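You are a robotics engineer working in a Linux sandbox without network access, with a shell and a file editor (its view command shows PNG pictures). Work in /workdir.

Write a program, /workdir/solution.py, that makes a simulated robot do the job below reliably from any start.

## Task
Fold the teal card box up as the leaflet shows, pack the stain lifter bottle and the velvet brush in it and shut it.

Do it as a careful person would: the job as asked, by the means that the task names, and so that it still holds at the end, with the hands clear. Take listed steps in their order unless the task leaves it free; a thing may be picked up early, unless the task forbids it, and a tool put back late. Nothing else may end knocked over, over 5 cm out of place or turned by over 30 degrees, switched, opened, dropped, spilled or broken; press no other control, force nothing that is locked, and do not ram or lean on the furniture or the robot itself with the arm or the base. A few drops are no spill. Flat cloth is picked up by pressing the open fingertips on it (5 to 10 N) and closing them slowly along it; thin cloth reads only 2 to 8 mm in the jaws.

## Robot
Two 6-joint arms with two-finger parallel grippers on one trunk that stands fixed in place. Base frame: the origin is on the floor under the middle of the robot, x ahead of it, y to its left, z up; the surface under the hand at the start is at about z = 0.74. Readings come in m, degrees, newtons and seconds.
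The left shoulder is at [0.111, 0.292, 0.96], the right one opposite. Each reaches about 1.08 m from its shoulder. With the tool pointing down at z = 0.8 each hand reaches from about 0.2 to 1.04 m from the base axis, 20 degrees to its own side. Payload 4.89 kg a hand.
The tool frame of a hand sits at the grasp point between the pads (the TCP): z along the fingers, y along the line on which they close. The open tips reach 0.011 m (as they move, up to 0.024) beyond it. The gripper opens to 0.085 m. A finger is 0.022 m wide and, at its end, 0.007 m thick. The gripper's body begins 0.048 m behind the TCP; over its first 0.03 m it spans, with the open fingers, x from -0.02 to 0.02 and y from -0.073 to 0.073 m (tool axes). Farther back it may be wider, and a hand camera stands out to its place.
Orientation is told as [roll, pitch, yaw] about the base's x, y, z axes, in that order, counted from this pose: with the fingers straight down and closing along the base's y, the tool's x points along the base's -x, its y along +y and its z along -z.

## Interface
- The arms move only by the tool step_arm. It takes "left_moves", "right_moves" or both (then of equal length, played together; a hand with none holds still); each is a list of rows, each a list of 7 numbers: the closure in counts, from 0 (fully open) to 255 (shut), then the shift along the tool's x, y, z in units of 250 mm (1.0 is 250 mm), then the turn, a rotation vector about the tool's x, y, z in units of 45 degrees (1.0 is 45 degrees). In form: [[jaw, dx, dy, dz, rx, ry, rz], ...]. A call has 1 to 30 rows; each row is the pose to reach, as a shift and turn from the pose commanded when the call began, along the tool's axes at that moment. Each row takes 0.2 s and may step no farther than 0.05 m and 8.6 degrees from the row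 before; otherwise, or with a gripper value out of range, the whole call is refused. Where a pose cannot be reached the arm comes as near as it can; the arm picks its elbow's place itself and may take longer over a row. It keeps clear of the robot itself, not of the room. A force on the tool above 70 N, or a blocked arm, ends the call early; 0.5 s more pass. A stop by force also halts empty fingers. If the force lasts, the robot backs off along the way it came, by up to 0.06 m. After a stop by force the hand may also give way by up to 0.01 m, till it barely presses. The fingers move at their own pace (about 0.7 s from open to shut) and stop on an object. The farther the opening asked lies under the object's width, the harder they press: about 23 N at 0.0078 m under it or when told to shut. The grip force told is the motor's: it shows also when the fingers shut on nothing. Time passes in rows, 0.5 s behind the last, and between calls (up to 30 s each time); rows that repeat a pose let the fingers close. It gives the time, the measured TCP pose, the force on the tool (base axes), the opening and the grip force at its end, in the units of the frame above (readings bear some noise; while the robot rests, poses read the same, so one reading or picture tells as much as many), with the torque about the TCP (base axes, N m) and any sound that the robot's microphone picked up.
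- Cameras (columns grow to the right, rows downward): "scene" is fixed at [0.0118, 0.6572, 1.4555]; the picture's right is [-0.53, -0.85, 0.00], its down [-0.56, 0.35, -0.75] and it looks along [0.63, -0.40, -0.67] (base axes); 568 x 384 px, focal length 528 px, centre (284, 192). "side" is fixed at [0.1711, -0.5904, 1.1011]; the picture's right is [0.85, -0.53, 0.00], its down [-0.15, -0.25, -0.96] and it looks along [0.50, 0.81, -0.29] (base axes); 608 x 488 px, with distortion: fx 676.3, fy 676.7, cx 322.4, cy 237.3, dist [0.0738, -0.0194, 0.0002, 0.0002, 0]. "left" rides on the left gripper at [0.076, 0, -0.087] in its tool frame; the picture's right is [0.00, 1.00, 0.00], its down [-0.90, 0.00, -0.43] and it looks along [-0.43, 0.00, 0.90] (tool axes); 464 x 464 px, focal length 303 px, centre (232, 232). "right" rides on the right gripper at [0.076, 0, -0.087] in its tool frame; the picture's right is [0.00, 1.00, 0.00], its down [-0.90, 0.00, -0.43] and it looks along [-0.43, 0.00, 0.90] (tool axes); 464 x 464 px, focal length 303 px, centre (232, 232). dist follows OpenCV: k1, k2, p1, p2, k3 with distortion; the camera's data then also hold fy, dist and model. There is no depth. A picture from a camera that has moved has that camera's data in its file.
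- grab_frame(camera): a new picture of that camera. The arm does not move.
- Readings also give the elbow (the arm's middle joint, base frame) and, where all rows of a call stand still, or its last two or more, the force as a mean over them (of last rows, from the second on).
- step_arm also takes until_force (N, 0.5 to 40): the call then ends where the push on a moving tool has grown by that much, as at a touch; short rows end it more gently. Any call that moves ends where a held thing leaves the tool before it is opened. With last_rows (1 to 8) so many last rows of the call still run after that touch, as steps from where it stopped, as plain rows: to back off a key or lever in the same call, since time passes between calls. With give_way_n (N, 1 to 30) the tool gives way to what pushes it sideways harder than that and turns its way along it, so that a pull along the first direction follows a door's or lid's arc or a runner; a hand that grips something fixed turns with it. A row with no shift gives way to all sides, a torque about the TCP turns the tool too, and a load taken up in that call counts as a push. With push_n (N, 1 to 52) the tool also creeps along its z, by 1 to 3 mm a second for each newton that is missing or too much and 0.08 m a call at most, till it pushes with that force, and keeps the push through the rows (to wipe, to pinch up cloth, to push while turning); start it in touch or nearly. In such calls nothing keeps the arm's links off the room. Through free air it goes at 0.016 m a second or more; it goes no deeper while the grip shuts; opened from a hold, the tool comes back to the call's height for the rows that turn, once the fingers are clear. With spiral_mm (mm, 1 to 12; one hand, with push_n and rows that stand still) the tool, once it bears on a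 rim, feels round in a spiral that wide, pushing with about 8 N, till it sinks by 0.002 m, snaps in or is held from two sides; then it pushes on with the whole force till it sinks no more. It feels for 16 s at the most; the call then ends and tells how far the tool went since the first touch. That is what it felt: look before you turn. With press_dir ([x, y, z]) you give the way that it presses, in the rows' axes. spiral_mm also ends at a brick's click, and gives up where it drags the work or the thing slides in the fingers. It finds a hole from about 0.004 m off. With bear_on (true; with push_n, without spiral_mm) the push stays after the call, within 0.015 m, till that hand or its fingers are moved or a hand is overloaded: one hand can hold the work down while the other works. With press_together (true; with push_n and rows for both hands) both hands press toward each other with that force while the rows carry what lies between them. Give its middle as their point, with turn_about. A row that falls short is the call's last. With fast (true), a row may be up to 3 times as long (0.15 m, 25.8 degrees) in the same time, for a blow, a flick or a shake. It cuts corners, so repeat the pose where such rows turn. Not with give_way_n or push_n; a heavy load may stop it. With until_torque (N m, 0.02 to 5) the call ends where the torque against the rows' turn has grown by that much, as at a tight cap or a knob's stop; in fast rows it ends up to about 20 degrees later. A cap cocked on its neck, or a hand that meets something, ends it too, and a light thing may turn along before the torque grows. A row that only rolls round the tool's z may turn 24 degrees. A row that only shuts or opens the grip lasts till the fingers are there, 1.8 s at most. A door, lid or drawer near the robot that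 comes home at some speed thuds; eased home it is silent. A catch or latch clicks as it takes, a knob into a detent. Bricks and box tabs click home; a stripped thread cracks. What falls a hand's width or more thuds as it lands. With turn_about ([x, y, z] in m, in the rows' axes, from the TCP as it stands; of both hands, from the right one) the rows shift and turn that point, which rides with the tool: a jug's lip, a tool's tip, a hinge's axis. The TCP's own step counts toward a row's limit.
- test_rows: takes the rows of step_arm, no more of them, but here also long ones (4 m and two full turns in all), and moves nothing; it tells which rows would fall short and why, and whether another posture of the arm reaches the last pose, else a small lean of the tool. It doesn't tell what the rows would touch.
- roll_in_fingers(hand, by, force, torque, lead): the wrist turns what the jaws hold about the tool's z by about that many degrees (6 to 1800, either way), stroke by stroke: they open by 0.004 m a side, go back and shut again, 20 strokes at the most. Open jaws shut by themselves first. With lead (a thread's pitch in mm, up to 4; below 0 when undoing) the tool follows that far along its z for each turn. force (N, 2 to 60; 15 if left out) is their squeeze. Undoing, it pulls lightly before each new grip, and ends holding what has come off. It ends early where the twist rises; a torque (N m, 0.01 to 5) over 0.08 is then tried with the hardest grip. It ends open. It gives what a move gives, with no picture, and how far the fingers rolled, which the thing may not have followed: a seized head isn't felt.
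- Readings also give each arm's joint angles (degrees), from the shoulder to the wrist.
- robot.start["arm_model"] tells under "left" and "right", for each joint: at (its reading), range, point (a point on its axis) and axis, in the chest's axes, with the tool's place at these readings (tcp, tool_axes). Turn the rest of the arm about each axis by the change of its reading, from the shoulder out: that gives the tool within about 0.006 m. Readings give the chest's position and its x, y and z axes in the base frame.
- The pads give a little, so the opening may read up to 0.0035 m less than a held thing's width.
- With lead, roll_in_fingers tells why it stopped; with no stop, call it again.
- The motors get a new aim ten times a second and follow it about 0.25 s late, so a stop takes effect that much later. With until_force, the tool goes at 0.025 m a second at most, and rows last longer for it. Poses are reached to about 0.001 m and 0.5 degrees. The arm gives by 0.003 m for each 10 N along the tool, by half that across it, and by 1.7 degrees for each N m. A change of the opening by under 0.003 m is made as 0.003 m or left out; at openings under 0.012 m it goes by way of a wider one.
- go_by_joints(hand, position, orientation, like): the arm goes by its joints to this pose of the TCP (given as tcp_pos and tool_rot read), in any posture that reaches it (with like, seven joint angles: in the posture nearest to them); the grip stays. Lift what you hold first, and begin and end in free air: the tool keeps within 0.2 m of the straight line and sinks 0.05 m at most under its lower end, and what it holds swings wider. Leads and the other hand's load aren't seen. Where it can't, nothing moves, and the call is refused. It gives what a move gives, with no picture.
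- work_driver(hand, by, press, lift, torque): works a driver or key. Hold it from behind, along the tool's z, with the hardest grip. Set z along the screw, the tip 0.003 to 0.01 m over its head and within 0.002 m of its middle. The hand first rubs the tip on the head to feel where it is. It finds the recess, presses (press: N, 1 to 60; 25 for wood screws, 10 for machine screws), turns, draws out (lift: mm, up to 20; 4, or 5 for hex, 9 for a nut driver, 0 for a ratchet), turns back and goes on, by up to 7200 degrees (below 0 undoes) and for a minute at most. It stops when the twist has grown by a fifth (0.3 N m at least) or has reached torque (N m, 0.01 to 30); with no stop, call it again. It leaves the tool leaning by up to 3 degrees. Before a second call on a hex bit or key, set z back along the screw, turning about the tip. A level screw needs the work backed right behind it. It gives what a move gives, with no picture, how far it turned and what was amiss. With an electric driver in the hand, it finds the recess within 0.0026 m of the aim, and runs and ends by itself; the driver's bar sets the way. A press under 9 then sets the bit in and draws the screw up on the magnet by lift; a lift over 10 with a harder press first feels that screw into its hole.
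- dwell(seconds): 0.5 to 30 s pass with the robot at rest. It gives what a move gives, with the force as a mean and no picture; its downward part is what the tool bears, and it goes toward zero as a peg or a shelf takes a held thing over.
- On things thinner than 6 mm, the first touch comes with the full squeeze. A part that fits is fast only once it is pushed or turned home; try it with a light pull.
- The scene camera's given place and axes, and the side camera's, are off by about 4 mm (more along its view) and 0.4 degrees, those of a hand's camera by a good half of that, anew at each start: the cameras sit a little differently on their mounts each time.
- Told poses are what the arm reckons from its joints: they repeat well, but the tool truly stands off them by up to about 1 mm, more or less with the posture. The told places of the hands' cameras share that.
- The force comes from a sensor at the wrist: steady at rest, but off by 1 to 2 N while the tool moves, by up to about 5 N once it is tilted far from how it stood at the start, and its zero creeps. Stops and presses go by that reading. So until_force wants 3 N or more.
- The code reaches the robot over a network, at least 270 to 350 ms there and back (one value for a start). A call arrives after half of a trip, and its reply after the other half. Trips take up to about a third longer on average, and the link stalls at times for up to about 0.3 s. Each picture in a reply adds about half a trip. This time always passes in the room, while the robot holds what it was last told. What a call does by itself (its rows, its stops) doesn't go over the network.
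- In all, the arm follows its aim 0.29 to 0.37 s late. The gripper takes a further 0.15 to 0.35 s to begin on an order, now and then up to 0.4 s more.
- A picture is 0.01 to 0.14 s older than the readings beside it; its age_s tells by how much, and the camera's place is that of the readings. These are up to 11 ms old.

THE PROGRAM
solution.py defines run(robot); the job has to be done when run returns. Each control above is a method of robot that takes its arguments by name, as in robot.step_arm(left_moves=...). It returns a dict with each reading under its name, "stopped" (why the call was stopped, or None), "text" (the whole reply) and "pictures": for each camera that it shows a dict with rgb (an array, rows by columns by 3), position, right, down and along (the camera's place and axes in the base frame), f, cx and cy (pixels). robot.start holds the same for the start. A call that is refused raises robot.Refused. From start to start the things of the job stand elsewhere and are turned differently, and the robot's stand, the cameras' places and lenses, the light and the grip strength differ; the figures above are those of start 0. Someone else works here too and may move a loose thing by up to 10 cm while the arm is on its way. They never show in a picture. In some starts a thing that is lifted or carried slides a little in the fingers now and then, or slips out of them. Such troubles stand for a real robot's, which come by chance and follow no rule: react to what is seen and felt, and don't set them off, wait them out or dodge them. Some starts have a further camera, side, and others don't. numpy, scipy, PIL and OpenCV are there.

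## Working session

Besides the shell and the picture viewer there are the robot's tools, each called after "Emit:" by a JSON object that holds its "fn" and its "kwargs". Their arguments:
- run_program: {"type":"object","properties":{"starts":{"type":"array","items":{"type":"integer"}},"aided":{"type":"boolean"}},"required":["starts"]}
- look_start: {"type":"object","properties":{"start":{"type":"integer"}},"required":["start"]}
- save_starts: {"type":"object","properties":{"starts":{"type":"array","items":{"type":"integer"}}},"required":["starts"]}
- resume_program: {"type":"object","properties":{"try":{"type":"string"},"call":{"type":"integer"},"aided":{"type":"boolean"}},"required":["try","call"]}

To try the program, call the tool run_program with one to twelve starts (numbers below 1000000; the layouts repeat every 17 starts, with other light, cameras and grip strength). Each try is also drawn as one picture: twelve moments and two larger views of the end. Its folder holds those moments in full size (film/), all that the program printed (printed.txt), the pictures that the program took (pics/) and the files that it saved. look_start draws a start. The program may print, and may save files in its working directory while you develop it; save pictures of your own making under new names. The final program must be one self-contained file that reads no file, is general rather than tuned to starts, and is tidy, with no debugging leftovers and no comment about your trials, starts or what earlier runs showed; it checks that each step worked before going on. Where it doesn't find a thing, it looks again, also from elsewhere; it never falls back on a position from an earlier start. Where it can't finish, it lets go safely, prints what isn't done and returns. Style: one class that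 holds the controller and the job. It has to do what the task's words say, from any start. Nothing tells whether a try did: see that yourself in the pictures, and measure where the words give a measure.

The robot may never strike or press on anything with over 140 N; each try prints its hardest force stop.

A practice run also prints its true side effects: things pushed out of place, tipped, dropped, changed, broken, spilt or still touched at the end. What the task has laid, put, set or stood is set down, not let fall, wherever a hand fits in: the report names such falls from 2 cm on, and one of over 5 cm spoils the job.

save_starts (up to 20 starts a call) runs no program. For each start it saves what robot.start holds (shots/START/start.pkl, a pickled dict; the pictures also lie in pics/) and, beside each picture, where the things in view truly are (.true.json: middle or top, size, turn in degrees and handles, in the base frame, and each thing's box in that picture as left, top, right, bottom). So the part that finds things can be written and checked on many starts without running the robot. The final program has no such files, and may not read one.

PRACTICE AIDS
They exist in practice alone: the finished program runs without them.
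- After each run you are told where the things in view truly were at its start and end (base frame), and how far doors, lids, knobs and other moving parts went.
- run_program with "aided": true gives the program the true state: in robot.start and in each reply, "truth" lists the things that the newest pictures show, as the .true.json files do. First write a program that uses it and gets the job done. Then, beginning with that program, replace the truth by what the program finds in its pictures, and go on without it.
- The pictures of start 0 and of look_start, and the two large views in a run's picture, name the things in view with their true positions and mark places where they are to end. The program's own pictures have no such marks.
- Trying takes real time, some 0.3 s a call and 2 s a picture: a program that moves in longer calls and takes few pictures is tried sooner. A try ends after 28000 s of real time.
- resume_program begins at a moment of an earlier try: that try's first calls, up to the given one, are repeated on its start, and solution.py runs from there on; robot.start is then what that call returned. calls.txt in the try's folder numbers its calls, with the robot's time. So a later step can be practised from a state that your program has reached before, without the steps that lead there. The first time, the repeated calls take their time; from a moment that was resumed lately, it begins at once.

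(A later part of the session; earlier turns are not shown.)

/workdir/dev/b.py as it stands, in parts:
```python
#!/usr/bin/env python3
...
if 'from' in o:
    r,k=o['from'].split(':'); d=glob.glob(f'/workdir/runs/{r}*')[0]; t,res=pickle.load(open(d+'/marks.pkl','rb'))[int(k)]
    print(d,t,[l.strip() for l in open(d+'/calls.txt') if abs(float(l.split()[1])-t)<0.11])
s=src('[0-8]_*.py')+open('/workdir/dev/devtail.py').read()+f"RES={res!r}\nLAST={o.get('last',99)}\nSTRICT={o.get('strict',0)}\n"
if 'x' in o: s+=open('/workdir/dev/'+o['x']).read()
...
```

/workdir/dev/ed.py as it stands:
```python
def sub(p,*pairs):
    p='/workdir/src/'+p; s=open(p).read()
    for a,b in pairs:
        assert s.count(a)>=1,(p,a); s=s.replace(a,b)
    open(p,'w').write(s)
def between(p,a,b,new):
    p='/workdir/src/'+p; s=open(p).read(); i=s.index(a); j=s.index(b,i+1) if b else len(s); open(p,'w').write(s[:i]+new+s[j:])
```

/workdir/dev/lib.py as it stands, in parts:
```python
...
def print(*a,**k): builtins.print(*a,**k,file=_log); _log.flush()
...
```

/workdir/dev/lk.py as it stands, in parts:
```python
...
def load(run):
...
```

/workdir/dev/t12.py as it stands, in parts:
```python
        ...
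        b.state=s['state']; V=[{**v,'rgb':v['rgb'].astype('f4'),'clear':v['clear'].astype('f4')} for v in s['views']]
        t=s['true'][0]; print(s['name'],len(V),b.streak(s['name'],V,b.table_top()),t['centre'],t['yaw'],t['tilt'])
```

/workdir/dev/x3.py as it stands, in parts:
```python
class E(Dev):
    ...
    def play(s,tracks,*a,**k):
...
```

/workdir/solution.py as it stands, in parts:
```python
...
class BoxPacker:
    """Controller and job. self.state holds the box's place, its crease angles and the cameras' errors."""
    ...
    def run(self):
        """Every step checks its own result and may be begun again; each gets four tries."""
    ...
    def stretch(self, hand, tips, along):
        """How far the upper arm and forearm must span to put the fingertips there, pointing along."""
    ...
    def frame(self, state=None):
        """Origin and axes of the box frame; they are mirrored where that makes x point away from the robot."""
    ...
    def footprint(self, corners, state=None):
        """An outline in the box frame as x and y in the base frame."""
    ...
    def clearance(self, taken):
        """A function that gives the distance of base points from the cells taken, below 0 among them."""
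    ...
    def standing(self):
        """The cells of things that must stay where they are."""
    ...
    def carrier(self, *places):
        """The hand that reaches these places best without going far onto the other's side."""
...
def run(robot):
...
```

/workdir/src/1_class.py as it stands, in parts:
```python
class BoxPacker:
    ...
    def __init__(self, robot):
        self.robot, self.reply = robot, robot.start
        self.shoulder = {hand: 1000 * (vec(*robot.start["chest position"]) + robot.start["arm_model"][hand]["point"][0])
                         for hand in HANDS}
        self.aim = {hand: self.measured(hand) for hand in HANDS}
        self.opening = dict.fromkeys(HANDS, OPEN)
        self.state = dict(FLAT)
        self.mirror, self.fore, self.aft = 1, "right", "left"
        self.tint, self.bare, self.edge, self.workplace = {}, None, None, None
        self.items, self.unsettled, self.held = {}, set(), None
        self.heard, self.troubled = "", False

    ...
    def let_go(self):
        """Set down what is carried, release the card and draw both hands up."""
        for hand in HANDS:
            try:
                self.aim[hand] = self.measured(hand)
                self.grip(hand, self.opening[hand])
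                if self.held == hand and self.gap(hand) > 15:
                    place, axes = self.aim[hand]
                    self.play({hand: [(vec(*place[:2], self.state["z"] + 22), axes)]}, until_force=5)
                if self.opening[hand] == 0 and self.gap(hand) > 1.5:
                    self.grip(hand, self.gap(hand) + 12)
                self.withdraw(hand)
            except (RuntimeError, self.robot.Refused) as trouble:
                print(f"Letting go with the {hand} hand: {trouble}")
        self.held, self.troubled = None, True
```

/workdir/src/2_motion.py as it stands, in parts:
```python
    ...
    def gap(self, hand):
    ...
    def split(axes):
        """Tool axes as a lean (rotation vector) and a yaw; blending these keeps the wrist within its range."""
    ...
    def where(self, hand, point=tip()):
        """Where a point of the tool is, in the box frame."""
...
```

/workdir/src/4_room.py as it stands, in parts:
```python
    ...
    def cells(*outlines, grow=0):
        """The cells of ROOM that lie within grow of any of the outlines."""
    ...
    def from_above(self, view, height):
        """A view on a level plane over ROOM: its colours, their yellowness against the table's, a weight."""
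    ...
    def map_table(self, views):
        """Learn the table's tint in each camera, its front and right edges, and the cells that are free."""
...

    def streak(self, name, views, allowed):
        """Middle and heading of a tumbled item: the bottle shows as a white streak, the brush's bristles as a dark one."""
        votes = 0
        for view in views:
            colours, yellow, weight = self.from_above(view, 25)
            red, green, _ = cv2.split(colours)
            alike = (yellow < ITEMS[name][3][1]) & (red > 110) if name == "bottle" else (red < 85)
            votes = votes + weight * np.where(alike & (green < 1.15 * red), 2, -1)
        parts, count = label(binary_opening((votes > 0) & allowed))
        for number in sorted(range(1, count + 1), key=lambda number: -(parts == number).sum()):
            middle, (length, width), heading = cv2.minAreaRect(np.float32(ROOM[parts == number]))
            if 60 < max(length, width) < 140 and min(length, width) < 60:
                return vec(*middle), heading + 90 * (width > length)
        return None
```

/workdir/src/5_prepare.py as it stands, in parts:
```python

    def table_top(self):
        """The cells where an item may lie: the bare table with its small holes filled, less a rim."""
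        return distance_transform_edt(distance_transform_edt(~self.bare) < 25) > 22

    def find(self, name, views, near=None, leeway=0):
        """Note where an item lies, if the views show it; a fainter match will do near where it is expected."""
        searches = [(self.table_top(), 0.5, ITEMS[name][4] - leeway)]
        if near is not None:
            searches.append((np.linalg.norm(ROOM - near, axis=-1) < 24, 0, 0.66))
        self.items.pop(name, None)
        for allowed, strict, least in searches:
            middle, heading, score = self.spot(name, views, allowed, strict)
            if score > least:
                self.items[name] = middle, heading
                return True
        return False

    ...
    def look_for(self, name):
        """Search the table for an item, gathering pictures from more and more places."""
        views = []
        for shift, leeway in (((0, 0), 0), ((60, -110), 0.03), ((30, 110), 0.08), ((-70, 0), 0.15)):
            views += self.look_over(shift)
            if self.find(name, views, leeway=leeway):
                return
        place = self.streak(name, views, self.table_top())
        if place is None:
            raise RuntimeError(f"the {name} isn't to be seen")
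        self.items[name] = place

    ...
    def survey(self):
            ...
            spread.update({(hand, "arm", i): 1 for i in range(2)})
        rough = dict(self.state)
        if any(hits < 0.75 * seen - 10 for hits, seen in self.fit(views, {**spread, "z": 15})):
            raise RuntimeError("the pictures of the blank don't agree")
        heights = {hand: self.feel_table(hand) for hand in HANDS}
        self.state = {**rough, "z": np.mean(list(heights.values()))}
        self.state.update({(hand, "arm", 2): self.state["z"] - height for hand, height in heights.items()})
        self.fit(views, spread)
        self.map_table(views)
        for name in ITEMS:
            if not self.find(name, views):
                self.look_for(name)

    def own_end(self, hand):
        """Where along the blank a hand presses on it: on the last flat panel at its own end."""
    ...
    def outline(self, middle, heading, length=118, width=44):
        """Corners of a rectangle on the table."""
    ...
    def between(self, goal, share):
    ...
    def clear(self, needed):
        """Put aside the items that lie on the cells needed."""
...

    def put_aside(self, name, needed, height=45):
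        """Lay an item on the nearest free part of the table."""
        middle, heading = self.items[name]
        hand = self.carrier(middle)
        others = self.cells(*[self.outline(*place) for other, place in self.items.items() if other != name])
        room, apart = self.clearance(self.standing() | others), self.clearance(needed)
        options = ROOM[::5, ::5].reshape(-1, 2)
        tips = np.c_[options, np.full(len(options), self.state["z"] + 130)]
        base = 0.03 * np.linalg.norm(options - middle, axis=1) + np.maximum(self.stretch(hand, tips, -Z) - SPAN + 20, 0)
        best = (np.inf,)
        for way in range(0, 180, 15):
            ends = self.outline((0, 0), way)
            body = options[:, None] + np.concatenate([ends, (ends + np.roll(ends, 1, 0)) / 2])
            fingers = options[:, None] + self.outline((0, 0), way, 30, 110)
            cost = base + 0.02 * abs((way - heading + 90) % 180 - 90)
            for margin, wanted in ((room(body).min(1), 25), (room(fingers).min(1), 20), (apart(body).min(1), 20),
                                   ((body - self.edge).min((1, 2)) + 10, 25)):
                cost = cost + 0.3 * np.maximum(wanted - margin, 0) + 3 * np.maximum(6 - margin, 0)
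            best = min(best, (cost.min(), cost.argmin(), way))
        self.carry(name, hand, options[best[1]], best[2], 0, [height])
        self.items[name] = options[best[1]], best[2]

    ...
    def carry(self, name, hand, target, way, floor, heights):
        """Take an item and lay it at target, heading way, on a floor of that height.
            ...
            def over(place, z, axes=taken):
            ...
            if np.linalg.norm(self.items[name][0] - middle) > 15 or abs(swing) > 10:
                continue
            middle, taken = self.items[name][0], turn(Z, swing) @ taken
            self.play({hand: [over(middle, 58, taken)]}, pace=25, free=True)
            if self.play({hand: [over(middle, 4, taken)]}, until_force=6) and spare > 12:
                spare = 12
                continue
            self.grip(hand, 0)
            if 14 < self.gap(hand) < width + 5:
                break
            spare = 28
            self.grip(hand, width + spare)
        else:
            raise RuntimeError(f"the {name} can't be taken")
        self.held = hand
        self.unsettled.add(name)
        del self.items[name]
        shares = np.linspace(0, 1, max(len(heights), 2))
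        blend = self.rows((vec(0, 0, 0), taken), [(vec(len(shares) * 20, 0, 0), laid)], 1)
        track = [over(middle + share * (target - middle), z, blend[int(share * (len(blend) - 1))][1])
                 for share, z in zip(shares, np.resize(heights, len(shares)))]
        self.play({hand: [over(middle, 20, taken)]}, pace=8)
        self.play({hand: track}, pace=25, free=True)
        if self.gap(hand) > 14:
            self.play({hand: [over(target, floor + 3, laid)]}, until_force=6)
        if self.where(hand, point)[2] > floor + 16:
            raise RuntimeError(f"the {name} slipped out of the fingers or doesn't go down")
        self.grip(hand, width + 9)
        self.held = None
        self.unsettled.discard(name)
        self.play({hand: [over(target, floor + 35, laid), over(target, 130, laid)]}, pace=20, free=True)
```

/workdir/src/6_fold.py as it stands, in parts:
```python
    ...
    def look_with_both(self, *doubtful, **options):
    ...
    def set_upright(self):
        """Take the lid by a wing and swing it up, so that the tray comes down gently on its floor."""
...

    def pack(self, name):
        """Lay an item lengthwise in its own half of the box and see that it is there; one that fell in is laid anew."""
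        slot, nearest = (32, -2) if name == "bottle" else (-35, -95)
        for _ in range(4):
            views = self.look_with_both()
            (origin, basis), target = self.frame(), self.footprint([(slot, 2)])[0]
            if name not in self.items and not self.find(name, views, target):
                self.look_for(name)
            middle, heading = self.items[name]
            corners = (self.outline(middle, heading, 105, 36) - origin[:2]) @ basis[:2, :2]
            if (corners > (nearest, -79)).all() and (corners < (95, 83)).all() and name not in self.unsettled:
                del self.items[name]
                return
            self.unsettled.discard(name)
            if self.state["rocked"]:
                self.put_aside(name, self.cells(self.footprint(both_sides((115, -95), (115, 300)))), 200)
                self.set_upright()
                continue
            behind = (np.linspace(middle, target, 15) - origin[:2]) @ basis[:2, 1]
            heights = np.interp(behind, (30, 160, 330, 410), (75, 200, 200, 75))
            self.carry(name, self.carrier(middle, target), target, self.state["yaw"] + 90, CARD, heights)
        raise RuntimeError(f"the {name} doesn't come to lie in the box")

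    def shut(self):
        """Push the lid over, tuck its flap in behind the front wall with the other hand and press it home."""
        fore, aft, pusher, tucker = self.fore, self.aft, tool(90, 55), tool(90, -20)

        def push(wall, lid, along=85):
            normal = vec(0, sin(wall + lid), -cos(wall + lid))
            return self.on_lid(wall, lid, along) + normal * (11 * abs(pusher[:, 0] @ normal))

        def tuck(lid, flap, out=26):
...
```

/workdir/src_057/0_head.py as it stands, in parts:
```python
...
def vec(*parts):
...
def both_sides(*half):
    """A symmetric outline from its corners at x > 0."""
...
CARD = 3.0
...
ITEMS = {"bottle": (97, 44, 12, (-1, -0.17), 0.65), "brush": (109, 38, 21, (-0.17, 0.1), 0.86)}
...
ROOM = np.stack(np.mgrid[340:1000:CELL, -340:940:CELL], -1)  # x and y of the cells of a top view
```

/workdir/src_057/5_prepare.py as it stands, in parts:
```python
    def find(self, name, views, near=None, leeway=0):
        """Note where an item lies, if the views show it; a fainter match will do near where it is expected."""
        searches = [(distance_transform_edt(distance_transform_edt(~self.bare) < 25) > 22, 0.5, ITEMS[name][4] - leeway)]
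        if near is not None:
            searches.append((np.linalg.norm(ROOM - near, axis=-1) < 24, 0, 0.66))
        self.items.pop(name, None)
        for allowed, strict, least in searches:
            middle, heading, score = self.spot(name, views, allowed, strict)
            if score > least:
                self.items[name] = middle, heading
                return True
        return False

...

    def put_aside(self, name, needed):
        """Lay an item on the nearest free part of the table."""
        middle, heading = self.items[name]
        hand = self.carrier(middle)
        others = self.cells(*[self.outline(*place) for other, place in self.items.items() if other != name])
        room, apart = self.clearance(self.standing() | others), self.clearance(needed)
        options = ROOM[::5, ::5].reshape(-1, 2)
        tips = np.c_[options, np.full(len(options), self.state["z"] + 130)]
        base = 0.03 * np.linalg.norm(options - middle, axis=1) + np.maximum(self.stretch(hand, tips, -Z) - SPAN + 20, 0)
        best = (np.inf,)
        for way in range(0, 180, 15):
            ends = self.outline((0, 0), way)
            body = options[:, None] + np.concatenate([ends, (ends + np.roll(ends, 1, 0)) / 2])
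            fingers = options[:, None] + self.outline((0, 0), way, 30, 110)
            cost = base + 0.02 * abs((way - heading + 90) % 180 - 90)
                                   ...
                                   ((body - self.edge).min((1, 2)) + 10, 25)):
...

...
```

```bash
cd /workdir && python3 - <<'EOF'
import sys; sys.path.insert(0,'/workdir/dev')
from ed import *
between('4_room.py','    def streak(',None,'''    def streak(self, name, views, allowed):
        """Middle and heading of a tumbled item: the bottle shows as a pale streak, the brush's bristles as a dark one."""
        votes = 0
        for view in views:
            colours, yellow, weight = self.from_above(view, 25)
            red, green, _ = cv2.split(colours)
            alike = (abs(yellow) > 0.2) & (red > 110) if name == "bottle" else red < 90
            votes = votes + weight * np.where(alike & (green < 1.15 * red), 3, -1)
        parts, count = label((cv2.GaussianBlur(votes, (0, 0), 1.5) > 0) & allowed)
        for number in sorted(range(1, count + 1), key=lambda number: -(parts == number).sum()):
            middle, (length, width), heading = cv2.minAreaRect(np.float32(ROOM[parts == number]))
            if 60 < max(length, width) < 140 and min(length, width) < 60:
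                return vec(*middle), heading + 90 * (width > length)
        return None
''')
sub('5_prepare.py',("""    def table_top(self):
        \"\"\"The cells where an item may lie: the bare table with its small holes filled, less a rim.\"\"\"
        return distance_transform_edt(distance_transform_edt(~self.bare) < 25) > 22

""",""),("[(self.table_top(), 0.5,","[(distance_transform_edt(distance_transform_edt(~self.bare) < 25) > 22, 0.5,"),
("""        place = self.streak(name, views, self.table_top())
        if place is None:""","""        place = name in self.routes and self.streak(name, views, self.cells(self.routes[name], grow=150) & self.bare)
        if not place:"""),
("""        self.unsettled.add(name)
""","""        self.unsettled.add(name)
        self.routes[name] = np.array([middle, target])
"""))
sub('1_class.py',('self.items, self.unsettled, self.held = {}, set(), None','self.items, self.routes, self.unsettled, self.held = {}, {}, set(), None'))
EOF
dev/b.py final; sed -i 's/b.table_top()/b.bare\&b.cells(np.array([[695,560],[650,150]] if s["name"]=="bottle" else [[732,-19],[582,348]]),grow=150)/' dev/t12.py; python3 dev/t12.py 058_start9010 059_start9544
```

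```text
bottle 12 (array([635.15386963, 228.76925659]), 33.6900634765625) [0.631, 0.226, 0.765] -143.0 90
bottle 16 (array([633.68493652, 231.58703613]), 28.217357635498047) [0.631, 0.226, 0.765] -143.0 90
bottle 12 (array([633.5378418, 231.6321106]), 29.05460548400879) [0.631, 0.226, 0.765] -143.0 90
bottle 16 (array([633.43908691, 232.04879761]), 28.1416015625) [0.631, 0.226, 0.765] -143.0 90
bottle 12 (array([635.        , 229.00001526]), 33.6900634765625) [0.631, 0.226, 0.765] -143.0 90
bottle 16 (array([633.49188232, 231.9468689 ]), 28.217357635498047) [0.631, 0.226, 0.765] -143.0 90
brush 12 (array([686.83557129,  98.56163788]), 159.44395446777344) [0.693, 0.107, 0.758] -21.0 69
brush 16 (array([685.43811035,  99.13919067]), 158.96248626708984) [0.693, 0.107, 0.758] -21.0 69
brush 12 (array([686.83105469,  98.56569672]), 158.74949645996094) [0.693, 0.107, 0.758] -21.0 69
brush 16 (array([686.13793945,  99.34481812]), 158.19859313964844) [0.693, 0.107, 0.758] -21.0 69
brush 12 (array([687.06610107,  98.58734131]), 158.83873748779297) [0.693, 0.107, 0.758] -21.0 69
brush 16 (array([685.85974121,  99.05430603]), 158.83873748779297) [0.693, 0.107, 0.758] -21.0 69
```

```bash
cd /workdir && (cat dev/e25.py; echo 'NAME="brush"; DROPS=[230,180,130,100,290,70]') > dev/x3.py; dev/b.py from=057_start9544:11 x=x3.py
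```

```text
/workdir/runs/057_start9544 692.0 ['288 692.0 s step_arm']
```

Emit:
{"fn": "resume_program", "kwargs": {"try": "057_start9544", "call": 288, "aided": true}}

```text
start 9544: the program ran to its end; ended at 1311 s after 339 calls; force stops 0; side effects: none; picture: runs/060_start9544/film.png
truly, at the start (base frame, m): teal card box middle [0.617, 0.401, 0.741], turned -170.0 degrees; stain lifter bottle middle [0.717, 0.719, 0.75], turned -94.0 degrees; teal card box inside top [0.617, 0.399, 0.743], turned -170.0 degrees; velvet brush middle [0.732, -0.019, 0.751], turned -27.0 degrees; teal card box right front ear middle [0.485, 0.484, 0.741], turned to -0.0 degrees (shut 90.0, open 0.0); teal card box right side middle [0.503, 0.381, 0.741], turned to 0.0 degrees (shut 90.0, open 0.0); teal card box inner wall middle [0.59, 0.556, 0.741], turned to 0.0 degrees (shut 90.0, open 0.0); teal card box wall top middle [0.595, 0.529, 0.741], turned to -0.0 degrees (shut 90.0, open 0.0); teal card box front wall middle [0.599, 0.502, 0.741], turned to -0.0 degrees (shut 90.0, open 0.0); teal card box right lid wing middle [0.548, 0.181, 0.741], turned to 0.0 degrees (shut 90.0, open 0.0); teal card box right back ear middle [0.521, 0.28, 0.741], turned to 0.0 degrees (shut 90.0, open 0.0); scrap tray middle [0.535, 0.815, 0.755], turned -90.0 degrees; teal card box lid flap middle [0.668, 0.11, 0.741], turned to 0.0 degrees (shut 90.0, open 0.0); teal card box lid middle [0.652, 0.202, 0.741], turned to 0.0 degrees (shut 90.0, open 0.0); teal card box left front ear middle [0.713, 0.524, 0.741], turned to -0.0 degrees (shut 90.0, open 0.0); teal card box back wall middle [0.635, 0.299, 0.741], turned to -0.0 degrees (shut 90.0, open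 0.0)
truly, at the end (base frame, m): teal card box middle [0.616, 0.346, 0.741], turned -179.0 degrees; stain lifter bottle middle [0.64, 0.341, 0.753], turned -90.0 degrees; teal card box inside top [0.616, 0.345, 0.743], turned -179.0 degrees; velvet brush middle [0.58, 0.342, 0.762], turned 91.0 degrees; teal card box wall top middle [0.615, 0.422, 0.789], turned to 91.2 degrees (shut 90.0, open 0.0); teal card box right side middle [0.524, 0.345, 0.766], turned to 89.3 degrees (shut 90.0, open 0.0); teal card box right back ear middle [0.552, 0.27, 0.766], turned to 90.3 degrees (shut 90.0, open 0.0); teal card box inner wall middle [0.615, 0.418, 0.766], turned to 87.9 degrees (shut 90.0, open 0.0); teal card box front wall middle [0.615, 0.426, 0.766], turned to 89.4 degrees (shut 90.0, open 0.0); teal card box right front ear middle [0.553, 0.422, 0.766], turned to 89.6 degrees (shut 90.0, open 0.0); teal card box left back ear middle [0.681, 0.271, 0.766], turned to 89.6 degrees (shut 90.0, open 0.0); teal card box left side middle [0.708, 0.347, 0.766], turned to 89.3 degrees (shut 90.0, open 0.0); teal card box back wall middle [0.617, 0.243, 0.743], turned to 3.2 degrees (shut 90.0, open 0.0); teal card box left front ear middle [0.678, 0.423, 0.766], turned to 89.6 degrees (shut 90.0, open 0.0); teal card box right lid wing middle [0.531, 0.142, 0.764], turned to 89.7 degrees (shut 90.0, open 0.0); teal card box lid middle [0.618, 0.145, 0.746], turned to -1.9 degrees (shut 90.0, open 0.0)
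truly, parts that move: teal card box right front ear turns from 90 (shut) to 0 (open) degrees: -0 at the start, -0 to 89.6 on the way, 89.6 at the end; teal card box right side turns from 90 (shut) to 0 (open) degrees: 0 at the start, 0 to 89.3 on the way, 89.3 at the end; teal card box inner wall turns from 90 (shut) to 0 (open) degrees: 0 at the start, 0 to 87.9 on the way, 87.9 at the end; teal card box wall top turns from 90 (shut) to 0 (open) degrees: -0 at the start, -0 to 91.2 on the way, 91.2 at the end; teal card box front wall turns from 90 (shut) to 0 (open) degrees: -0 at the start, -0 to 89.4 on the way, 89.4 at the end; teal card box right lid wing turns from 90 (shut) to 0 (open) degrees: 0 at the start, 0 to 89.7 on the way, 89.7 at the end; teal card box right back ear turns from 90 (shut) to 0 (open) degrees: 0 at the start, 0 to 90.3 on the way, 90.3 at the end; teal card box lid flap turns from 90 (shut) to 0 (open) degrees: 0 at the start, 0 to 65.7 on the way, 22.7 at the end
EXC the brush can't be taken
```

```bash
cd /workdir && cat $(dev/L)/log.txt | cut -c1-120 | grep -v "^  \|^L\|^spot" | tail -50
```

```text
#### drop at 230
** 1 dropped [ 78.4 278.8  29.8] yaw 156 tilt 51
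!! injected
!! the brush slipped out of the fingers or doesn't go down
** 2 packed [-35.3   4.2  22.8] yaw 270 tilt 90
Traceback (most recent call last):
RuntimeError: the brush can't be taken
```

```bash
cd /workdir && cat $(dev/L)/log.txt | cut -c1-135 | sed -n '/injected/,/packed/p' | grep -v "\]   $" | cut -c1-135 | head -70
```

```text
!! injected
L1 err [-0.2 -0.5 -0. ] [[154, 157], [80, 120]] fl=61(55) nw=97(90) fbe=96(90) fW=98(90)  0.4s
spot brush [698.7 456.2] -1.1 0.64 [  9.7 391.2] 23.9
spot brush [558.  339.1] -0.6 0.01 [-131.   274.1] 24.4
   746.8 F [ -68.6 -231.1  297.1] f[ 0.   0.1 -0.1] g85 B [-60.2 327.6 295.7] f[-0.4  0.4  0.1] g85   
spot brush [716.6 189.9] 89.2 0.53 [ 27.6 124.9] -65.8
   754.1 F [  -6.1 -122.1  296.5] f[-0.  -0.7  0.6] g85 B [  1.5 437.4 295.8] f[-0.7  0.4 -0.5] g85   
spot brush [718.6 202.5] 91.2 0.48 [ 29.6 137.5] -63.8
   762.2 F [ -40.8 -342.   296.8] f[0.1 0.1 0.3] g85 B [-33.1 217.4 296.4] f[-0.1  0.2  0. ] g85   
spot brush [477.8 249.1] 142.9 0.48 [-211.2  184.1] -12.1
   770.3 F [-139.9 -230.3  297.9] f[ 0.4 -0.5  0.1] g85 B [-129.9  328.9  295.4] f[-0.9  0.5  0.3] g85   
spot brush [476.3 249.6] 143.6 0.49 [-212.7  184.6] -11.4
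   784.3 F [ 64.9 300.  128.8] f[-0.2 -0.4  0.2] g66   
spot brush [776.  -23.1] 89.7 0.57 [ 87.  -88.1] -65.3
spot brush [691.5  64. ] 151.1 0.63 [ 2.5 -1. ] -3.9
   789.1 F [ 65.4 299.8 250.3] f[-0.2 -0.1 -0.3] g66   
   793.4 F [ -70.6 -230.9  297.7] f[ 0.   0.1 -0.2] g85 B [-59.7 327.7 295.3] f[-0.4  0.   0.3] g85   
spot brush [716.8 189.3] 88.7 0.5 [ 27.8 124.3] -66.3
   800.7 F [  -7.  -122.4  297.2] f[-0.  -0.5  0.2] g85 B [  2.2 436.9 295.9] f[ 0.   0.1 -0.2] g85   
spot brush [719.4 202. ] 94.2 0.49 [ 30.4 137. ] -60.8
   808.7 F [ -40.2 -342.4  295.8] f[-0.4  0.2  0.2] g85 B [-32.5 217.4 294.8] f[-0.3  0.5  0.5] g85   
spot brush [476.6 341.5] 143.7 0.47 [-212.4  276.5] -11.3
   816.8 F [-138.3 -230.2  297.1] f[-0.1 -0.6  0.3] g85 B [-129.9  328.9  296.3] f[ 0.2  0.1 -0.1] g85   
spot brush [722.8 198.6] 105.1 0.45 [ 33.8 133.6] -49.9
   830.7 F [ 73.7 286.4 128. ] f[ 0.2 -0.3  0.4] g66   
spot brush [568.2  -5.6] 87.6 0.6 [-120.8  -70.6] -67.4
spot brush [692.3  68. ] 154.8 0.64 [3.3 3. ] -0.2
   835.3 F [ 73.2 287.2  56.3] f[-0.1 -0.1  0.9] g66   
   837.5 F [ 73.8 286.9  33.9] f[0.  0.1 1.2] g66 bw=1 ld=-1 fW=88  stopped in row 2 (left hand): the force on the tool changed by as m
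   840.6 F [ 73.8 286.3 200.4] f[-0.3 -0.3 -0.5] g50   
   842.1 F [ 74.1 286.7 127.9] f[-0.1 -0.8  0.2] g50   
spot brush [568.8  -6.2] 87.4 0.63 [-121.2  -71.2] -67.6
spot brush [692.3  69.8] 155.6 0.64 [2.3 4.8] 0.6
   846.7 F [ 74.6 287.3 250.6] f[ 0.2 -0.3 -0.6] g50   
   850.9 F [ -69.4 -231.5  297.6] f[0.2 0.1 0.2] g85 B [-59.9 328.1 295.3] f[-0.3  0.8  0.2] g85   
spot brush [716.6 190.5] 89.4 0.49 [ 26.6 125.5] -65.6
   858.8 F [  -7.  -122.7  296.8] f[-0.  -0.5 -0.2] g85 B [  2.4 436.  296.3] f[-0.8 -0.2 -0.1] g85   
spot brush [478.  264.6] 37.3 0.45 [-212.   199.6] 62.3
   867.6 F [ -41.5 -341.5  297. ] f[0.  0.1 0. ] g85 B [-31.7 216.8 295.8] f[-0.4  0.1  0.2] g85   
spot brush [478.4 249. ] 139.8 0.48 [-211.6  184. ] -15.2
   876.3 F [-138.9 -230.   296.3] f[ 0.5 -0.3 -0.3] g85 B [-128.8  329.7  295.2] f[-0.5  0.7  0.4] g85   
spot brush [476.6 249.6] 142.3 0.49 [-213.4  184.6] -12.7
   890.2 F [ 75.7 288.  125.5] f[-0.1 -0.5 -0.2] g50   
spot brush [568.7  -3. ] 86.6 0.61 [-121.3  -68. ] -68.4
spot brush [692.8  68.9] 155.7 0.69 [2.8 3.9] 0.7
   895.8 F [ 76.1 287.5 200.5] f[-0.  -0.2 -0.5] g50   
   897.5 F [ 81.7 277.5 128.6] f[ 0.1 -0.4  0.6] g50   
spot brush [721.5  89.8] 89.5 0.57 [31.5 24.8] -65.5
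spot brush [689.7  67.2] 153.7 0.73 [-0.3  2.2] -1.3
   902.1 F [ 79.7 277.8  55.5] f[ 0.1 -0.4  0.6] g50   
   904.1 F [ 80.2 277.7  37.5] f[-0.  -0.4  0.7] g50   stopped in row 2 (left hand): the force on the tool changed by as much
   906.6 F [ 80.5 278.1  39.6] f[ 0.6 -1.5  3.5] g15 fl=35 fW=80  brush@[696.  68. 767.] y-26.0 t64  
   908.1 F [ 80.8 279.6  33.3] f[-4.2 -3.1 31.5] g15 fl=1 fW=78  brush@[696.  66. 761.] y-26.0 t69  
   917.2 F [-35.8   2.9  73.7] f[-0.1  0.1 -0.6] g14 bw=3 fl=23  brush@[581. 350. 800.] y89.0 t78  
!! the brush slipped out of the fingers or doesn't go down
   919.1 F [-35.9   3.   73.7] f[ 0.   0.1 -0.6] g14   
   921.5 F [-35.9   3.   73.7] f[-0.2  0.   0.1] g25   brush@[583. 349. 762.] y89.0 t90  
   922.8 F [-35.7   2.2 110.5] f[ 0.2 -0.7 -0.9] g25   
L2 err [-0.3 -0.4 -0.1] [[165, 169], [74, 118]] fl=61(23) fbe=96(90) fW=88(78)  0.4s
spot brush [698.6 459.4] 0.1 0.69 [115.6 110.4] -88.9
spot brush [573.3 343.5] 86.9 0.75 [-9.7 -5.5] -2.1
   948.1 F [-42.1   2.5 127.8] f[-0.1 -0.7 -0.2] g66   
spot brush [482.6 280. ] 56.9 0.49 [-100.4  -69. ] -32.1
spot brush [574.9 353.7] 90.5 0.57 [-8.1  4.7] 1.5
   952.8 F [-42.1   2.3 250.7] f[-0.2 -0.7 -0.8] g66   
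   956.5 F [ -62.4 -234.   296.7] f[-0.2 -0.  -0.4] g85 B [-70.1 325.8 296.4] f[-0.7  0.6 -0.2] g85   
spot brush [556.8 -30.9] 88.6 0.48 [ -26.2 -379.9] -0.4
   963.8 F [  -2.6 -123.1  296.6] f[ 0.1 -0.4  0.3] g85 B [-11.1 436.4 296.1] f[-0.4 -0.1  0.7] g85   
spot brush [558.6 -33.2] 88.8 0.45 [ -24.4 -382.2] -0.2
   971.9 F [ -31.6 -343.6  297.1] f[ 0.2 -0.1 -0.7] g85 B [-37.9 215.3 295.6] f[-0.3  0.7  0.4] g85   
```

```bash
cd /workdir && python3 - <<'EOF'
import sys,glob,pickle,base64,zlib,numpy as np; sys.path.insert(0,'/workdir')
import subprocess; subprocess.run(['dev/b.py','final'])
import solution as S
for d in sorted(glob.glob('runs/05[347]*')):
    M=pickle.load(open(d+'/marks.pkl','rb'))
    if 10 not in M: continue
    b=S.BoxPacker.__new__(S.BoxPacker); b.__dict__.update(pickle.loads(zlib.decompress(base64.b64decode(M[10][1]))))
    o,B=b.frame(); out=[]
    for n,(m,h) in b.items.items():
        p=(m-o[:2])@B[:2,:2]
        if p[1]>-80:
            hand=b.carrier(m,b.footprint([(0,0)])[0]); room=b.clearance(b.standing())
            for s in(-1,1):
                L=b.footprint([(s*160,np.clip(p[1],2,330)),(s*160,2)]); 
                out.append(f"[{(L-b.edge).min():.0f} {b.stretch(hand,np.c_[L,[810,810]],-S.Z).max():.0f} {room(L).min():.0f}]")
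            out.append(f'{n[:2]}{p.round()}{hand[0]}')
    print(d[5:].replace('_start',':'),*out)
EOF
```

```text
053:19 [16 496 389] [56 762 92] br[150. 292.]l
053:24 [13 453 404] [111 713 107] br[124. 365.]l
053:26 [29 534 327] [183 763 8] br[-133.  352.]l
053:27 [34 572 342] [176 799 24] br[-177.  263.]l
053:28 [32 379 175] [293 681 30] bo[-94. 421.]l
053:29 [-0 495 371] [86 758 76] br[ 88. 341.]l
053:31 [46 756 348] [132 948 30] br[171. 382.]r
053:33 [27 510 415] [56 773 97] br[138. 292.]l
054:2041 [87 493 281] [235 767 38] bo[ 30. 601.]l [87 664 371] [235 889 53] br[-213.  146.]r
054:3062 [14 755 395] [34 951 91] br[162. 310.]r
054:4083 [67 715 317] [190 971 11] br[-184.  313.]r
054:5104 [31 697 355] [146 907 35] br[ 89. 383.]r
054:6133 [25 475 341] [110 729 21] br[-66. 371.]l
054:7146 [55 704 329] [154 977 59] br[-206.  219.]r
054:8172 [27 741 347] [65 951 74] br[115. 327.]r
057:9010 [26 374 165] [337 669 51] bo[ 48. 412.]l
057:9113 [85 503 287] [241 771 45] bo[ 47. 600.]l [90 658 372] [241 892 52] br[-214.  147.]r
057:9225 [33 378 176] [291 681 28] bo[-95. 424.]l
057:9336 [70 708 303] [209 974 -0] br[-199.  300.]r
057:9440 [4 736 374] [105 911 59] br[-14. 385.]r
057:9544 [18 459 401] [106 717 106] br[120. 359.]l
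057:9648 [39 525 333] [171 764 15] br[-126.  358.]l
057:9753 [31 549 339] [68 801 67] br[105. 333.]l
057:9857 [64 755 336] [135 958 17] br[147. 385.]r
057:9961 [32 524 406] [55 782 99] br[126. 302.]l
```

```bash
cd /workdir && python3 - <<'EOF'
import sys; sys.path.insert(0,'/workdir/dev')
from ed import *
sub('5_prepare.py',("if 14 < self.gap(hand) < width + 5:","if 10 < self.gap(hand) < width + 5:"),("if self.gap(hand) > 14:","if self.gap(hand) > 5:"),
("self.play({hand: [over(middle, 20, taken)]}, pace=8)","self.play({hand: [(self.aim[hand][0] + 16 * Z, taken)]}, pace=8)"))
sub('1_class.py',("self.gap(hand) > 15:","self.gap(hand) > 5:"))
EOF
(cat dev/e25.py; echo 'NAME="bottle"; DROPS=[-115,-95,-80,-65,-45]') > dev/x3.py; dev/b.py from=057_start9544:10 x=x3.py
```

```text
/workdir/runs/057_start9544 640.9 ['268 640.9 s step_arm']
```

Emit:
{"fn": "resume_program", "kwargs": {"try": "057_start9544", "call": 268, "aided": true}}

```text
start 9544: the program ran to its end; ended at 1432 s after 320 calls; force stops 0; side effects: none; picture: runs/061_start9544/film.png
truly, at the start (base frame, m): teal card box middle [0.617, 0.401, 0.741], turned -170.0 degrees; stain lifter bottle middle [0.717, 0.719, 0.75], turned -94.0 degrees; teal card box inside top [0.617, 0.399, 0.743], turned -170.0 degrees; velvet brush middle [0.732, -0.019, 0.751], turned -27.0 degrees; teal card box right front ear middle [0.485, 0.484, 0.741], turned to -0.0 degrees (shut 90.0, open 0.0); teal card box right side middle [0.503, 0.381, 0.741], turned to 0.0 degrees (shut 90.0, open 0.0); teal card box inner wall middle [0.59, 0.556, 0.741], turned to 0.0 degrees (shut 90.0, open 0.0); teal card box wall top middle [0.595, 0.529, 0.741], turned to -0.0 degrees (shut 90.0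, open 0.0); teal card box front wall middle [0.599, 0.502, 0.741], turned to -0.0 degrees (shut 90.0, open 0.0); teal card box right lid wing middle [0.548, 0.181, 0.741], turned to 0.0 degrees (shut 90.0, open 0.0); teal card box right back ear middle [0.521, 0.28, 0.741], turned to 0.0 degrees (shut 90.0, open 0.0); scrap tray middle [0.535, 0.815, 0.755], turned -90.0 degrees; teal card box lid flap middle [0.668, 0.11, 0.741], turned to 0.0 degrees (shut 90.0, open 0.0); teal card box lid middle [0.652, 0.202, 0.741], turned to 0.0 degrees (shut 90.0, open 0.0); teal card box left front ear middle [0.713, 0.524, 0.741], turned to -0.0 degrees (shut 90.0, open 0.0); teal card box back wall middle [0.635, 0.299, 0.741], turned to -0.0 degrees (shut 90.0, open 0.0)
truly, at the end (base frame, m): teal card box middle [0.616, 0.345, 0.741], turned 179.0 degrees; stain lifter bottle middle [0.649, 0.36, 0.775], turned 89.0 degrees; teal card box inside top [0.616, 0.343, 0.743], turned 179.0 degrees; velvet brush middle [0.732, -0.019, 0.751], turned -27.0 degrees; teal card box lid flap middle [0.612, 0.111, 0.876], turned to 65.6 degrees (shut 90.0, open 0.0); teal card box lid middle [0.613, 0.168, 0.814], turned to -1.7 degrees (shut 90.0, open 0.0); teal card box right lid wing middle [0.526, 0.177, 0.83], turned to 89.7 degrees (shut 90.0, open 0.0); teal card box left lid wing middle [0.699, 0.174, 0.83], turned to 92.5 degrees (shut 90.0, open 0.0); teal card box wall top middle [0.617, 0.421, 0.789], turned to 91.2 degrees (shut 90.0, open 0.0); teal card box inner wall middle [0.617, 0.417, 0.766], turned to 88.0 degrees (shut 90.0, open 0.0); teal card box front wall middle [0.617, 0.425, 0.766], turned to 89.4 degrees (shut 90.0, open 0.0); teal card box right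 side middle [0.524, 0.347, 0.766], turned to 89.3 degrees (shut 90.0, open 0.0); teal card box left side middle [0.708, 0.344, 0.766], turned to 89.3 degrees (shut 90.0, open 0.0); teal card box right front ear middle [0.555, 0.422, 0.766], turned to 89.6 degrees (shut 90.0, open 0.0); teal card box left front ear middle [0.68, 0.42, 0.766], turned to 89.6 degrees (shut 90.0, open 0.0); teal card box right back ear middle [0.55, 0.271, 0.766], turned to 90.3 degrees (shut 90.0, open 0.0)
truly, parts that move: teal card box right front ear turns from 90 (shut) to 0 (open) degrees: -0 at the start, -36 to 158.2 on the way, 89.6 at the end; teal card box right side turns from 90 (shut) to 0 (open) degrees: 0 at the start, 0 to 148.7 on the way, 89.3 at the end; teal card box inner wall turns from 90 (shut) to 0 (open) degrees: 0 at the start, 0 to 103.7 on the way, 88 at the end; teal card box wall top turns from 90 (shut) to 0 (open) degrees: -0 at the start, -0.2 to 97 on the way, 91.2 at the end; teal card box front wall turns from 90 (shut) to 0 (open) degrees: -0 at the start, -0.1 to 91.4 on the way, 89.4 at the end; teal card box right lid wing turns from 90 (shut) to 0 (open) degrees: 0 at the start, 0 to 162.7 on the way, 89.7 at the end; teal card box right back ear turns from 90 (shut) to 0 (open) degrees: 0 at the start, -35.9 to 161.7 on the way, 90.3 at the end; teal card box lid flap turns from 90 (shut) to 0 (open) degrees: 0 at the start, -0.1 to 121.7 on the way, 65.6 at the end
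Letting go with the left hand: stopped in row 2 (left hand): the held thing left the tool; the commanded pose is now the measured one
```

```bash
cd /workdir && cat $(dev/L)/log.txt | cut -c1-120 | grep -v "^  \|^L\|^spot" | tail -50
```

```text
#### drop at -115
** 1 dropped [  54.6 -126.9   36.8] yaw 86 tilt 27
!! injected
** 2 packed [33.7 12.8 13.8] yaw 270 tilt 0
#### drop at -95
!! stopped in row 5 (left hand): the held thing left the tool; the commanded pose is now the measured one
** 3 packed [31.3  1.9 13.8] yaw 270 tilt 0
#### drop at -80
** 4 dropped [ 44.9 -28.3  38.8] yaw 270 tilt 26
!! injected
** 5 packed [ 31.2 -15.   35.8] yaw 270 tilt 22
#### drop at -65
** 6 dropped [ 39.8 -32.3  40.8] yaw 266 tilt 27
!! injected
** 7 packed [ 32.2 -15.   35.8] yaw 270 tilt 23
#### drop at -45
** 8 dropped [ 46.5 -35.3  40.8] yaw 269 tilt 29
!! injected
** 9 packed [ 33.  -15.7  35.8] yaw 270 tilt 23
```

```bash
cd /workdir && python3 - <<'EOF'
import sys; sys.path.insert(0,'/workdir/dev')
from ed import *
between('6_fold.py','    def pack(self','    def shut(self','''    def pack(self, name):
        """Lay an item lengthwise in its own half of the box and see that it is there.

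        One that has slipped may lean on the box or have rocked it, so it is laid flat on the table first.
        """
        slot, nearest = (32, -2) if name == "bottle" else (-35, -95)
        for _ in range(5):
            views = self.look_with_both()
            (origin, basis), target = self.frame(), self.footprint([(slot, 2)])[0]
            if name not in self.items and not self.find(name, views, target):
                self.look_for(name)
            middle, heading = self.items[name]
            corners = (self.outline(middle, heading, 105, 36) - origin[:2]) @ basis[:2, :2]
            if name in self.slipped or self.state["rocked"]:
                self.slipped.discard(name)
                self.clear(self.cells(self.footprint(both_sides((135, -110), (135, 300)))))
                self.set_upright()
            elif (corners > (nearest, -79)).all() and (corners < (95, 83)).all():
                del self.items[name]
                return
            else:
                behind = (np.linspace(middle, target, 15) - origin[:2]) @ basis[:2, 1]
                heights = np.interp(behind, (30, 160, 330, 410), (75, 200, 200, 75))
                self.carry(name, self.carrier(middle, target), target, self.state["yaw"] + 90, CARD, heights)
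        raise RuntimeError(f"the {name} doesn't come to lie in the box")

''')
sub('5_prepare.py',("def put_aside(self, name, needed, height=45):","def put_aside(self, name, needed):"),("best[2], 0, [height])",'best[2], 0, [200 if self.state["rocked"] else 70])'),("self.unsettled","self.slipped"))
sub('1_class.py',("self.unsettled","self.slipped"))
EOF
(cat dev/e25.py; echo 'NAME="bottle"; DROPS=[-80,-55,-105]') > dev/x3.py; dev/b.py from=057_start9544:10 x=x3.py
```

```text
/workdir/runs/057_start9544 640.9 ['268 640.9 s step_arm']
```

Emit:
{"fn": "resume_program", "kwargs": {"try": "057_start9544", "call": 268, "aided": true}}

```text
start 9544: the program ran to its end; ended at 1276 s after 285 calls; force stops 0; side effects: none; picture: runs/062_start9544/film.png
truly, at the start (base frame, m): teal card box middle [0.617, 0.401, 0.741], turned -170.0 degrees; stain lifter bottle middle [0.717, 0.719, 0.75], turned -94.0 degrees; teal card box inside top [0.617, 0.399, 0.743], turned -170.0 degrees; velvet brush middle [0.732, -0.019, 0.751], turned -27.0 degrees; teal card box right front ear middle [0.485, 0.484, 0.741], turned to -0.0 degrees (shut 90.0, open 0.0); teal card box right side middle [0.503, 0.381, 0.741], turned to 0.0 degrees (shut 90.0, open 0.0); teal card box inner wall middle [0.59, 0.556, 0.741], turned to 0.0 degrees (shut 90.0, open 0.0); teal card box wall top middle [0.595, 0.529, 0.741], turned to -0.0 degrees (shut 90.0, open 0.0); teal card box front wall middle [0.599, 0.502, 0.741], turned to -0.0 degrees (shut 90.0, open 0.0); teal card box right lid wing middle [0.548, 0.181, 0.741], turned to 0.0 degrees (shut 90.0, open 0.0); teal card box right back ear middle [0.521, 0.28, 0.741], turned to 0.0 degrees (shut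 90.0, open 0.0); scrap tray middle [0.535, 0.815, 0.755], turned -90.0 degrees; teal card box lid flap middle [0.668, 0.11, 0.741], turned to 0.0 degrees (shut 90.0, open 0.0); teal card box lid middle [0.652, 0.202, 0.741], turned to 0.0 degrees (shut 90.0, open 0.0); teal card box left front ear middle [0.713, 0.524, 0.741], turned to -0.0 degrees (shut 90.0, open 0.0); teal card box back wall middle [0.635, 0.299, 0.741], turned to -0.0 degrees (shut 90.0, open 0.0)
truly, at the end (base frame, m): teal card box middle [0.617, 0.344, 0.741], turned 178.0 degrees; stain lifter bottle middle [0.649, 0.34, 0.753], turned 88.0 degrees; teal card box inside top [0.616, 0.343, 0.743], turned 178.0 degrees; velvet brush middle [0.732, -0.019, 0.751], turned -27.0 degrees; teal card box lid flap middle [0.61, 0.111, 0.876], turned to 65.6 degrees (shut 90.0, open 0.0); teal card box lid middle [0.612, 0.167, 0.814], turned to -1.7 degrees (shut 90.0, open 0.0); teal card box right lid wing middle [0.525, 0.178, 0.831], turned to 89.7 degrees (shut 90.0, open 0.0); teal card box left lid wing middle [0.698, 0.173, 0.831], turned to 92.6 degrees (shut 90.0, open 0.0); teal card box wall top middle [0.619, 0.42, 0.789], turned to 91.2 degrees (shut 90.0, open 0.0); teal card box inner wall middle [0.619, 0.417, 0.766], turned to 87.9 degrees (shut 90.0, open 0.0); teal card box front wall middle [0.619, 0.424, 0.766], turned to 89.4 degrees (shut 90.0, open 0.0); teal card box right side middle [0.525, 0.347, 0.766], turned to 89.3 degrees (shut 90.0, open 0.0); teal card box left side middle [0.708, 0.342, 0.766], turned to 89.3 degrees (shut 90.0, open 0.0); teal card box right back ear middle [0.55, 0.271, 0.766], turned to 90.3 degrees (shut 90.0, open 0.0); teal card box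 left back ear middle [0.679, 0.267, 0.766], turned to 89.6 degrees (shut 90.0, open 0.0); teal card box back wall middle [0.614, 0.246, 0.756], turned to 37.3 degrees (shut 90.0, open 0.0)
truly, parts that move: teal card box right front ear turns from 90 (shut) to 0 (open) degrees: -0 at the start, -0 to -0 on the way, -0 at the end; teal card box right side turns from 90 (shut) to 0 (open) degrees: 0 at the start, 0 to 89.3 on the way, 89.3 at the end; teal card box inner wall turns from 90 (shut) to 0 (open) degrees: 0 at the start, 0 to 87.9 on the way, 87.9 at the end; teal card box wall top turns from 90 (shut) to 0 (open) degrees: -0 at the start, -0 to 91.2 on the way, 91.2 at the end; teal card box front wall turns from 90 (shut) to 0 (open) degrees: -0 at the start, -0 to 89.4 on the way, 89.4 at the end; teal card box right lid wing turns from 90 (shut) to 0 (open) degrees: 0 at the start, 0 to 89.7 on the way, 89.7 at the end; teal card box right back ear turns from 90 (shut) to 0 (open) degrees: 0 at the start, 0 to 90.3 on the way, 90.3 at the end; teal card box lid flap turns from 90 (shut) to 0 (open) degrees: 0 at the start, 0 to 65.7 on the way, 65.6 at the end
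```

```bash
cd /workdir && cat $(dev/L)/log.txt | cut -c1-120 | grep -v "^  \|^L\|^spot" | tail -50; (cat dev/e25.py; echo 'NAME="bottle"; DROPS=[140,190,230]') > dev/x3.py; dev/b.py from=057_start9010:10 x=x3.py
```

```text
#### drop at -80
** 1 dropped [  44.6 -121.7   36.8] yaw 89 tilt 27
!! injected
** 2 packed [32.7  1.8 13.8] yaw 270 tilt 0
#### drop at -55
** 3 dropped [ 40.2 -47.5  45.8] yaw 270 tilt 35
!! injected
** 4 packed [32.1  0.5 13.8] yaw 270 tilt 0
#### drop at -105
** 5 dropped [  45.5 -142.4   10.8] yaw 265 tilt 0
!! injected
** 6 packed [32.8  3.4 13.8] yaw 270 tilt 0
/workdir/runs/057_start9010 600.1 ['248 600.1 s step_arm']
```

Emit:
{"fn": "resume_program", "kwargs": {"try": "057_start9010", "call": 248, "aided": true}}

```text
start 9010: the program ran to its end; ended at 1297 s after 284 calls; force stops 0; side effects: none; picture: runs/063_start9010/film.png
truly, at the start (base frame, m): teal card box middle [0.65, 0.086, 0.741], turned 17.0 degrees; stain lifter bottle middle [0.695, 0.559, 0.75], turned 1.0 degrees; teal card box inside top [0.65, 0.088, 0.743], turned 17.0 degrees; velvet brush middle [0.54, -0.133, 0.751], turned -81.0 degrees; teal card box lid flap middle [0.564, 0.368, 0.741], turned to 0.0 degrees (shut 90.0, open 0.0); teal card box left front ear middle [0.571, -0.048, 0.741], turned to -0.0 degrees (shut 90.0, open 0.0); teal card box right lid wing middle [0.691, 0.312, 0.741], turned to 0.0 degrees (shut 90.0, open 0.0); teal card box lid middle [0.591, 0.278, 0.741], turned to 0.0 degrees (shut 90.0, open 0.0); teal card box inner wall middle [0.696, -0.065, 0.741], turned to 0.0 degrees (shut 90.0, open 0.0); teal card box wall top middle [0.689, -0.039, 0.741], turned to -0.0 degrees (shut 90.0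, open 0.0); teal card box left side middle [0.54, 0.052, 0.741], turned to 0.0 degrees (shut 90.0, open 0.0); teal card box front wall middle [0.681, -0.013, 0.741], turned to -0.0 degrees (shut 90.0, open 0.0); teal card box left lid wing middle [0.49, 0.25, 0.741], turned to 0.0 degrees (shut 90.0, open 0.0); teal card box right back ear middle [0.731, 0.218, 0.741], turned to 0.0 degrees (shut 90.0, open 0.0); teal card box back wall middle [0.62, 0.185, 0.741], turned to -0.0 degrees (shut 90.0, open 0.0); teal card box left back ear middle [0.51, 0.15, 0.741], turned to 0.0 degrees (shut 90.0, open 0.0)
truly, at the end (base frame, m): teal card box middle [0.628, 0.148, 0.741], turned -4.0 degrees; stain lifter bottle middle [0.66, 0.15, 0.753], turned 86.0 degrees; teal card box inside top [0.628, 0.15, 0.743], turned -4.0 degrees; velvet brush middle [0.54, -0.133, 0.751], turned -81.0 degrees; teal card box lid flap middle [0.643, 0.378, 0.885], turned to 52.4 degrees (shut 90.0, open 0.0); teal card box lid middle [0.64, 0.321, 0.819], turned to 0.1 degrees (shut 90.0, open 0.0); teal card box right lid wing middle [0.725, 0.306, 0.835], turned to 92.5 degrees (shut 90.0, open 0.0); teal card box left lid wing middle [0.552, 0.318, 0.835], turned to 89.7 degrees (shut 90.0, open 0.0); teal card box wall top middle [0.623, 0.072, 0.789], turned to 91.1 degrees (shut 90.0, open 0.0); teal card box inner wall middle [0.624, 0.076, 0.766], turned to 88.1 degrees (shut 90.0, open 0.0); teal card box front wall middle [0.623, 0.069, 0.766], turned to 89.4 degrees (shut 90.0, open 0.0); teal card box left side middle [0.537, 0.154, 0.766], turned to 89.3 degrees (shut 90.0, open 0.0); teal card box right side middle [0.72, 0.142, 0.766], turned to 89.3 degrees (shut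 90.0, open 0.0); teal card box left back ear middle [0.569, 0.228, 0.766], turned to 89.4 degrees (shut 90.0, open 0.0); teal card box right back ear middle [0.698, 0.22, 0.766], turned to 88.9 degrees (shut 90.0, open 0.0); teal card box back wall middle [0.635, 0.245, 0.757], turned to 39.2 degrees (shut 90.0, open 0.0)
truly, parts that move: teal card box lid flap turns from 90 (shut) to 0 (open) degrees: 0 at the start, 0 to 62.9 on the way, 52.4 at the end; teal card box left front ear turns from 90 (shut) to 0 (open) degrees: -0 at the start, -0 to -0 on the way, -0 at the end; teal card box right lid wing turns from 90 (shut) to 0 (open) degrees: 0 at the start, 0 to 93.6 on the way, 92.5 at the end; teal card box lid turns from 90 (shut) to 0 (open) degrees: 0 at the start, -0.2 to 1.1 on the way, 0.1 at the end; teal card box inner wall turns from 90 (shut) to 0 (open) degrees: 0 at the start, 0 to 88.1 on the way, 88.1 at the end; teal card box wall top turns from 90 (shut) to 0 (open) degrees: -0 at the start, -0 to 91.1 on the way, 91.1 at the end; teal card box left side turns from 90 (shut) to 0 (open) degrees: 0 at the start, 0 to 89.3 on the way, 89.3 at the end; teal card box front wall turns from 90 (shut) to 0 (open) degrees: -0 at the start, -0 to 89.4 on the way, 89.4 at the end
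```

```bash
cd /workdir && cat $(dev/L)/log.txt | cut -c1-120 | grep -v "^  \|^L\|^spot" | tail -50
```

```text
#### drop at 140
!! stopped in row 2 (left hand): the held thing left the tool; the commanded pose is now the measured one
** 1 dropped [ 42.4 133.7  12.7] yaw 59 tilt 0
!! injected
** 2 packed [31.4  2.4 12.7] yaw 91 tilt 0
#### drop at 190
** 3 dropped [ 34.8 203.   13.7] yaw 57 tilt 0
!! injected
** 4 packed [32.1  2.4 12.7] yaw 90 tilt 0
#### drop at 230
** 5 dropped [ 35.9 216.1  12.7] yaw 41 tilt 0
!! injected
** 6 packed [31.8  1.9 12.7] yaw 90 tilt 0
```

```bash
cd /workdir && python3 - <<'EOF'
import sys; sys.path.insert(0,'/workdir/dev')
from ed import *
sub('5_prepare.py',("""        self.map_table(views)
        for name in ITEMS:""","""        self.map_table(views)
        origin = self.frame()[0]
        self.look_with_both()
        if np.linalg.norm(self.frame()[0] - origin) > 10:
            raise RuntimeError("the blank has moved")
        for name in ITEMS:"""))
EOF
cat > dev/e26.py <<'EOF'
class E(Dev):
    sab=True
    def play(s,tracks,*a,**k):
        if s.sab and s.state['lid']==93:
            if 'until_force' in k: s.sab=False
            elif s.fore in tracks and not k.get('free'): tracks={**tracks,s.fore:[s.aim[s.fore]]}
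        return super().play(tracks,*a,**k)
CLASS=E
EOF
dev/b.py from=057_start9544:12 x=e26.py
```

```text
/workdir/runs/057_start9544 740.1 ['308 740.1 s step_arm']
```

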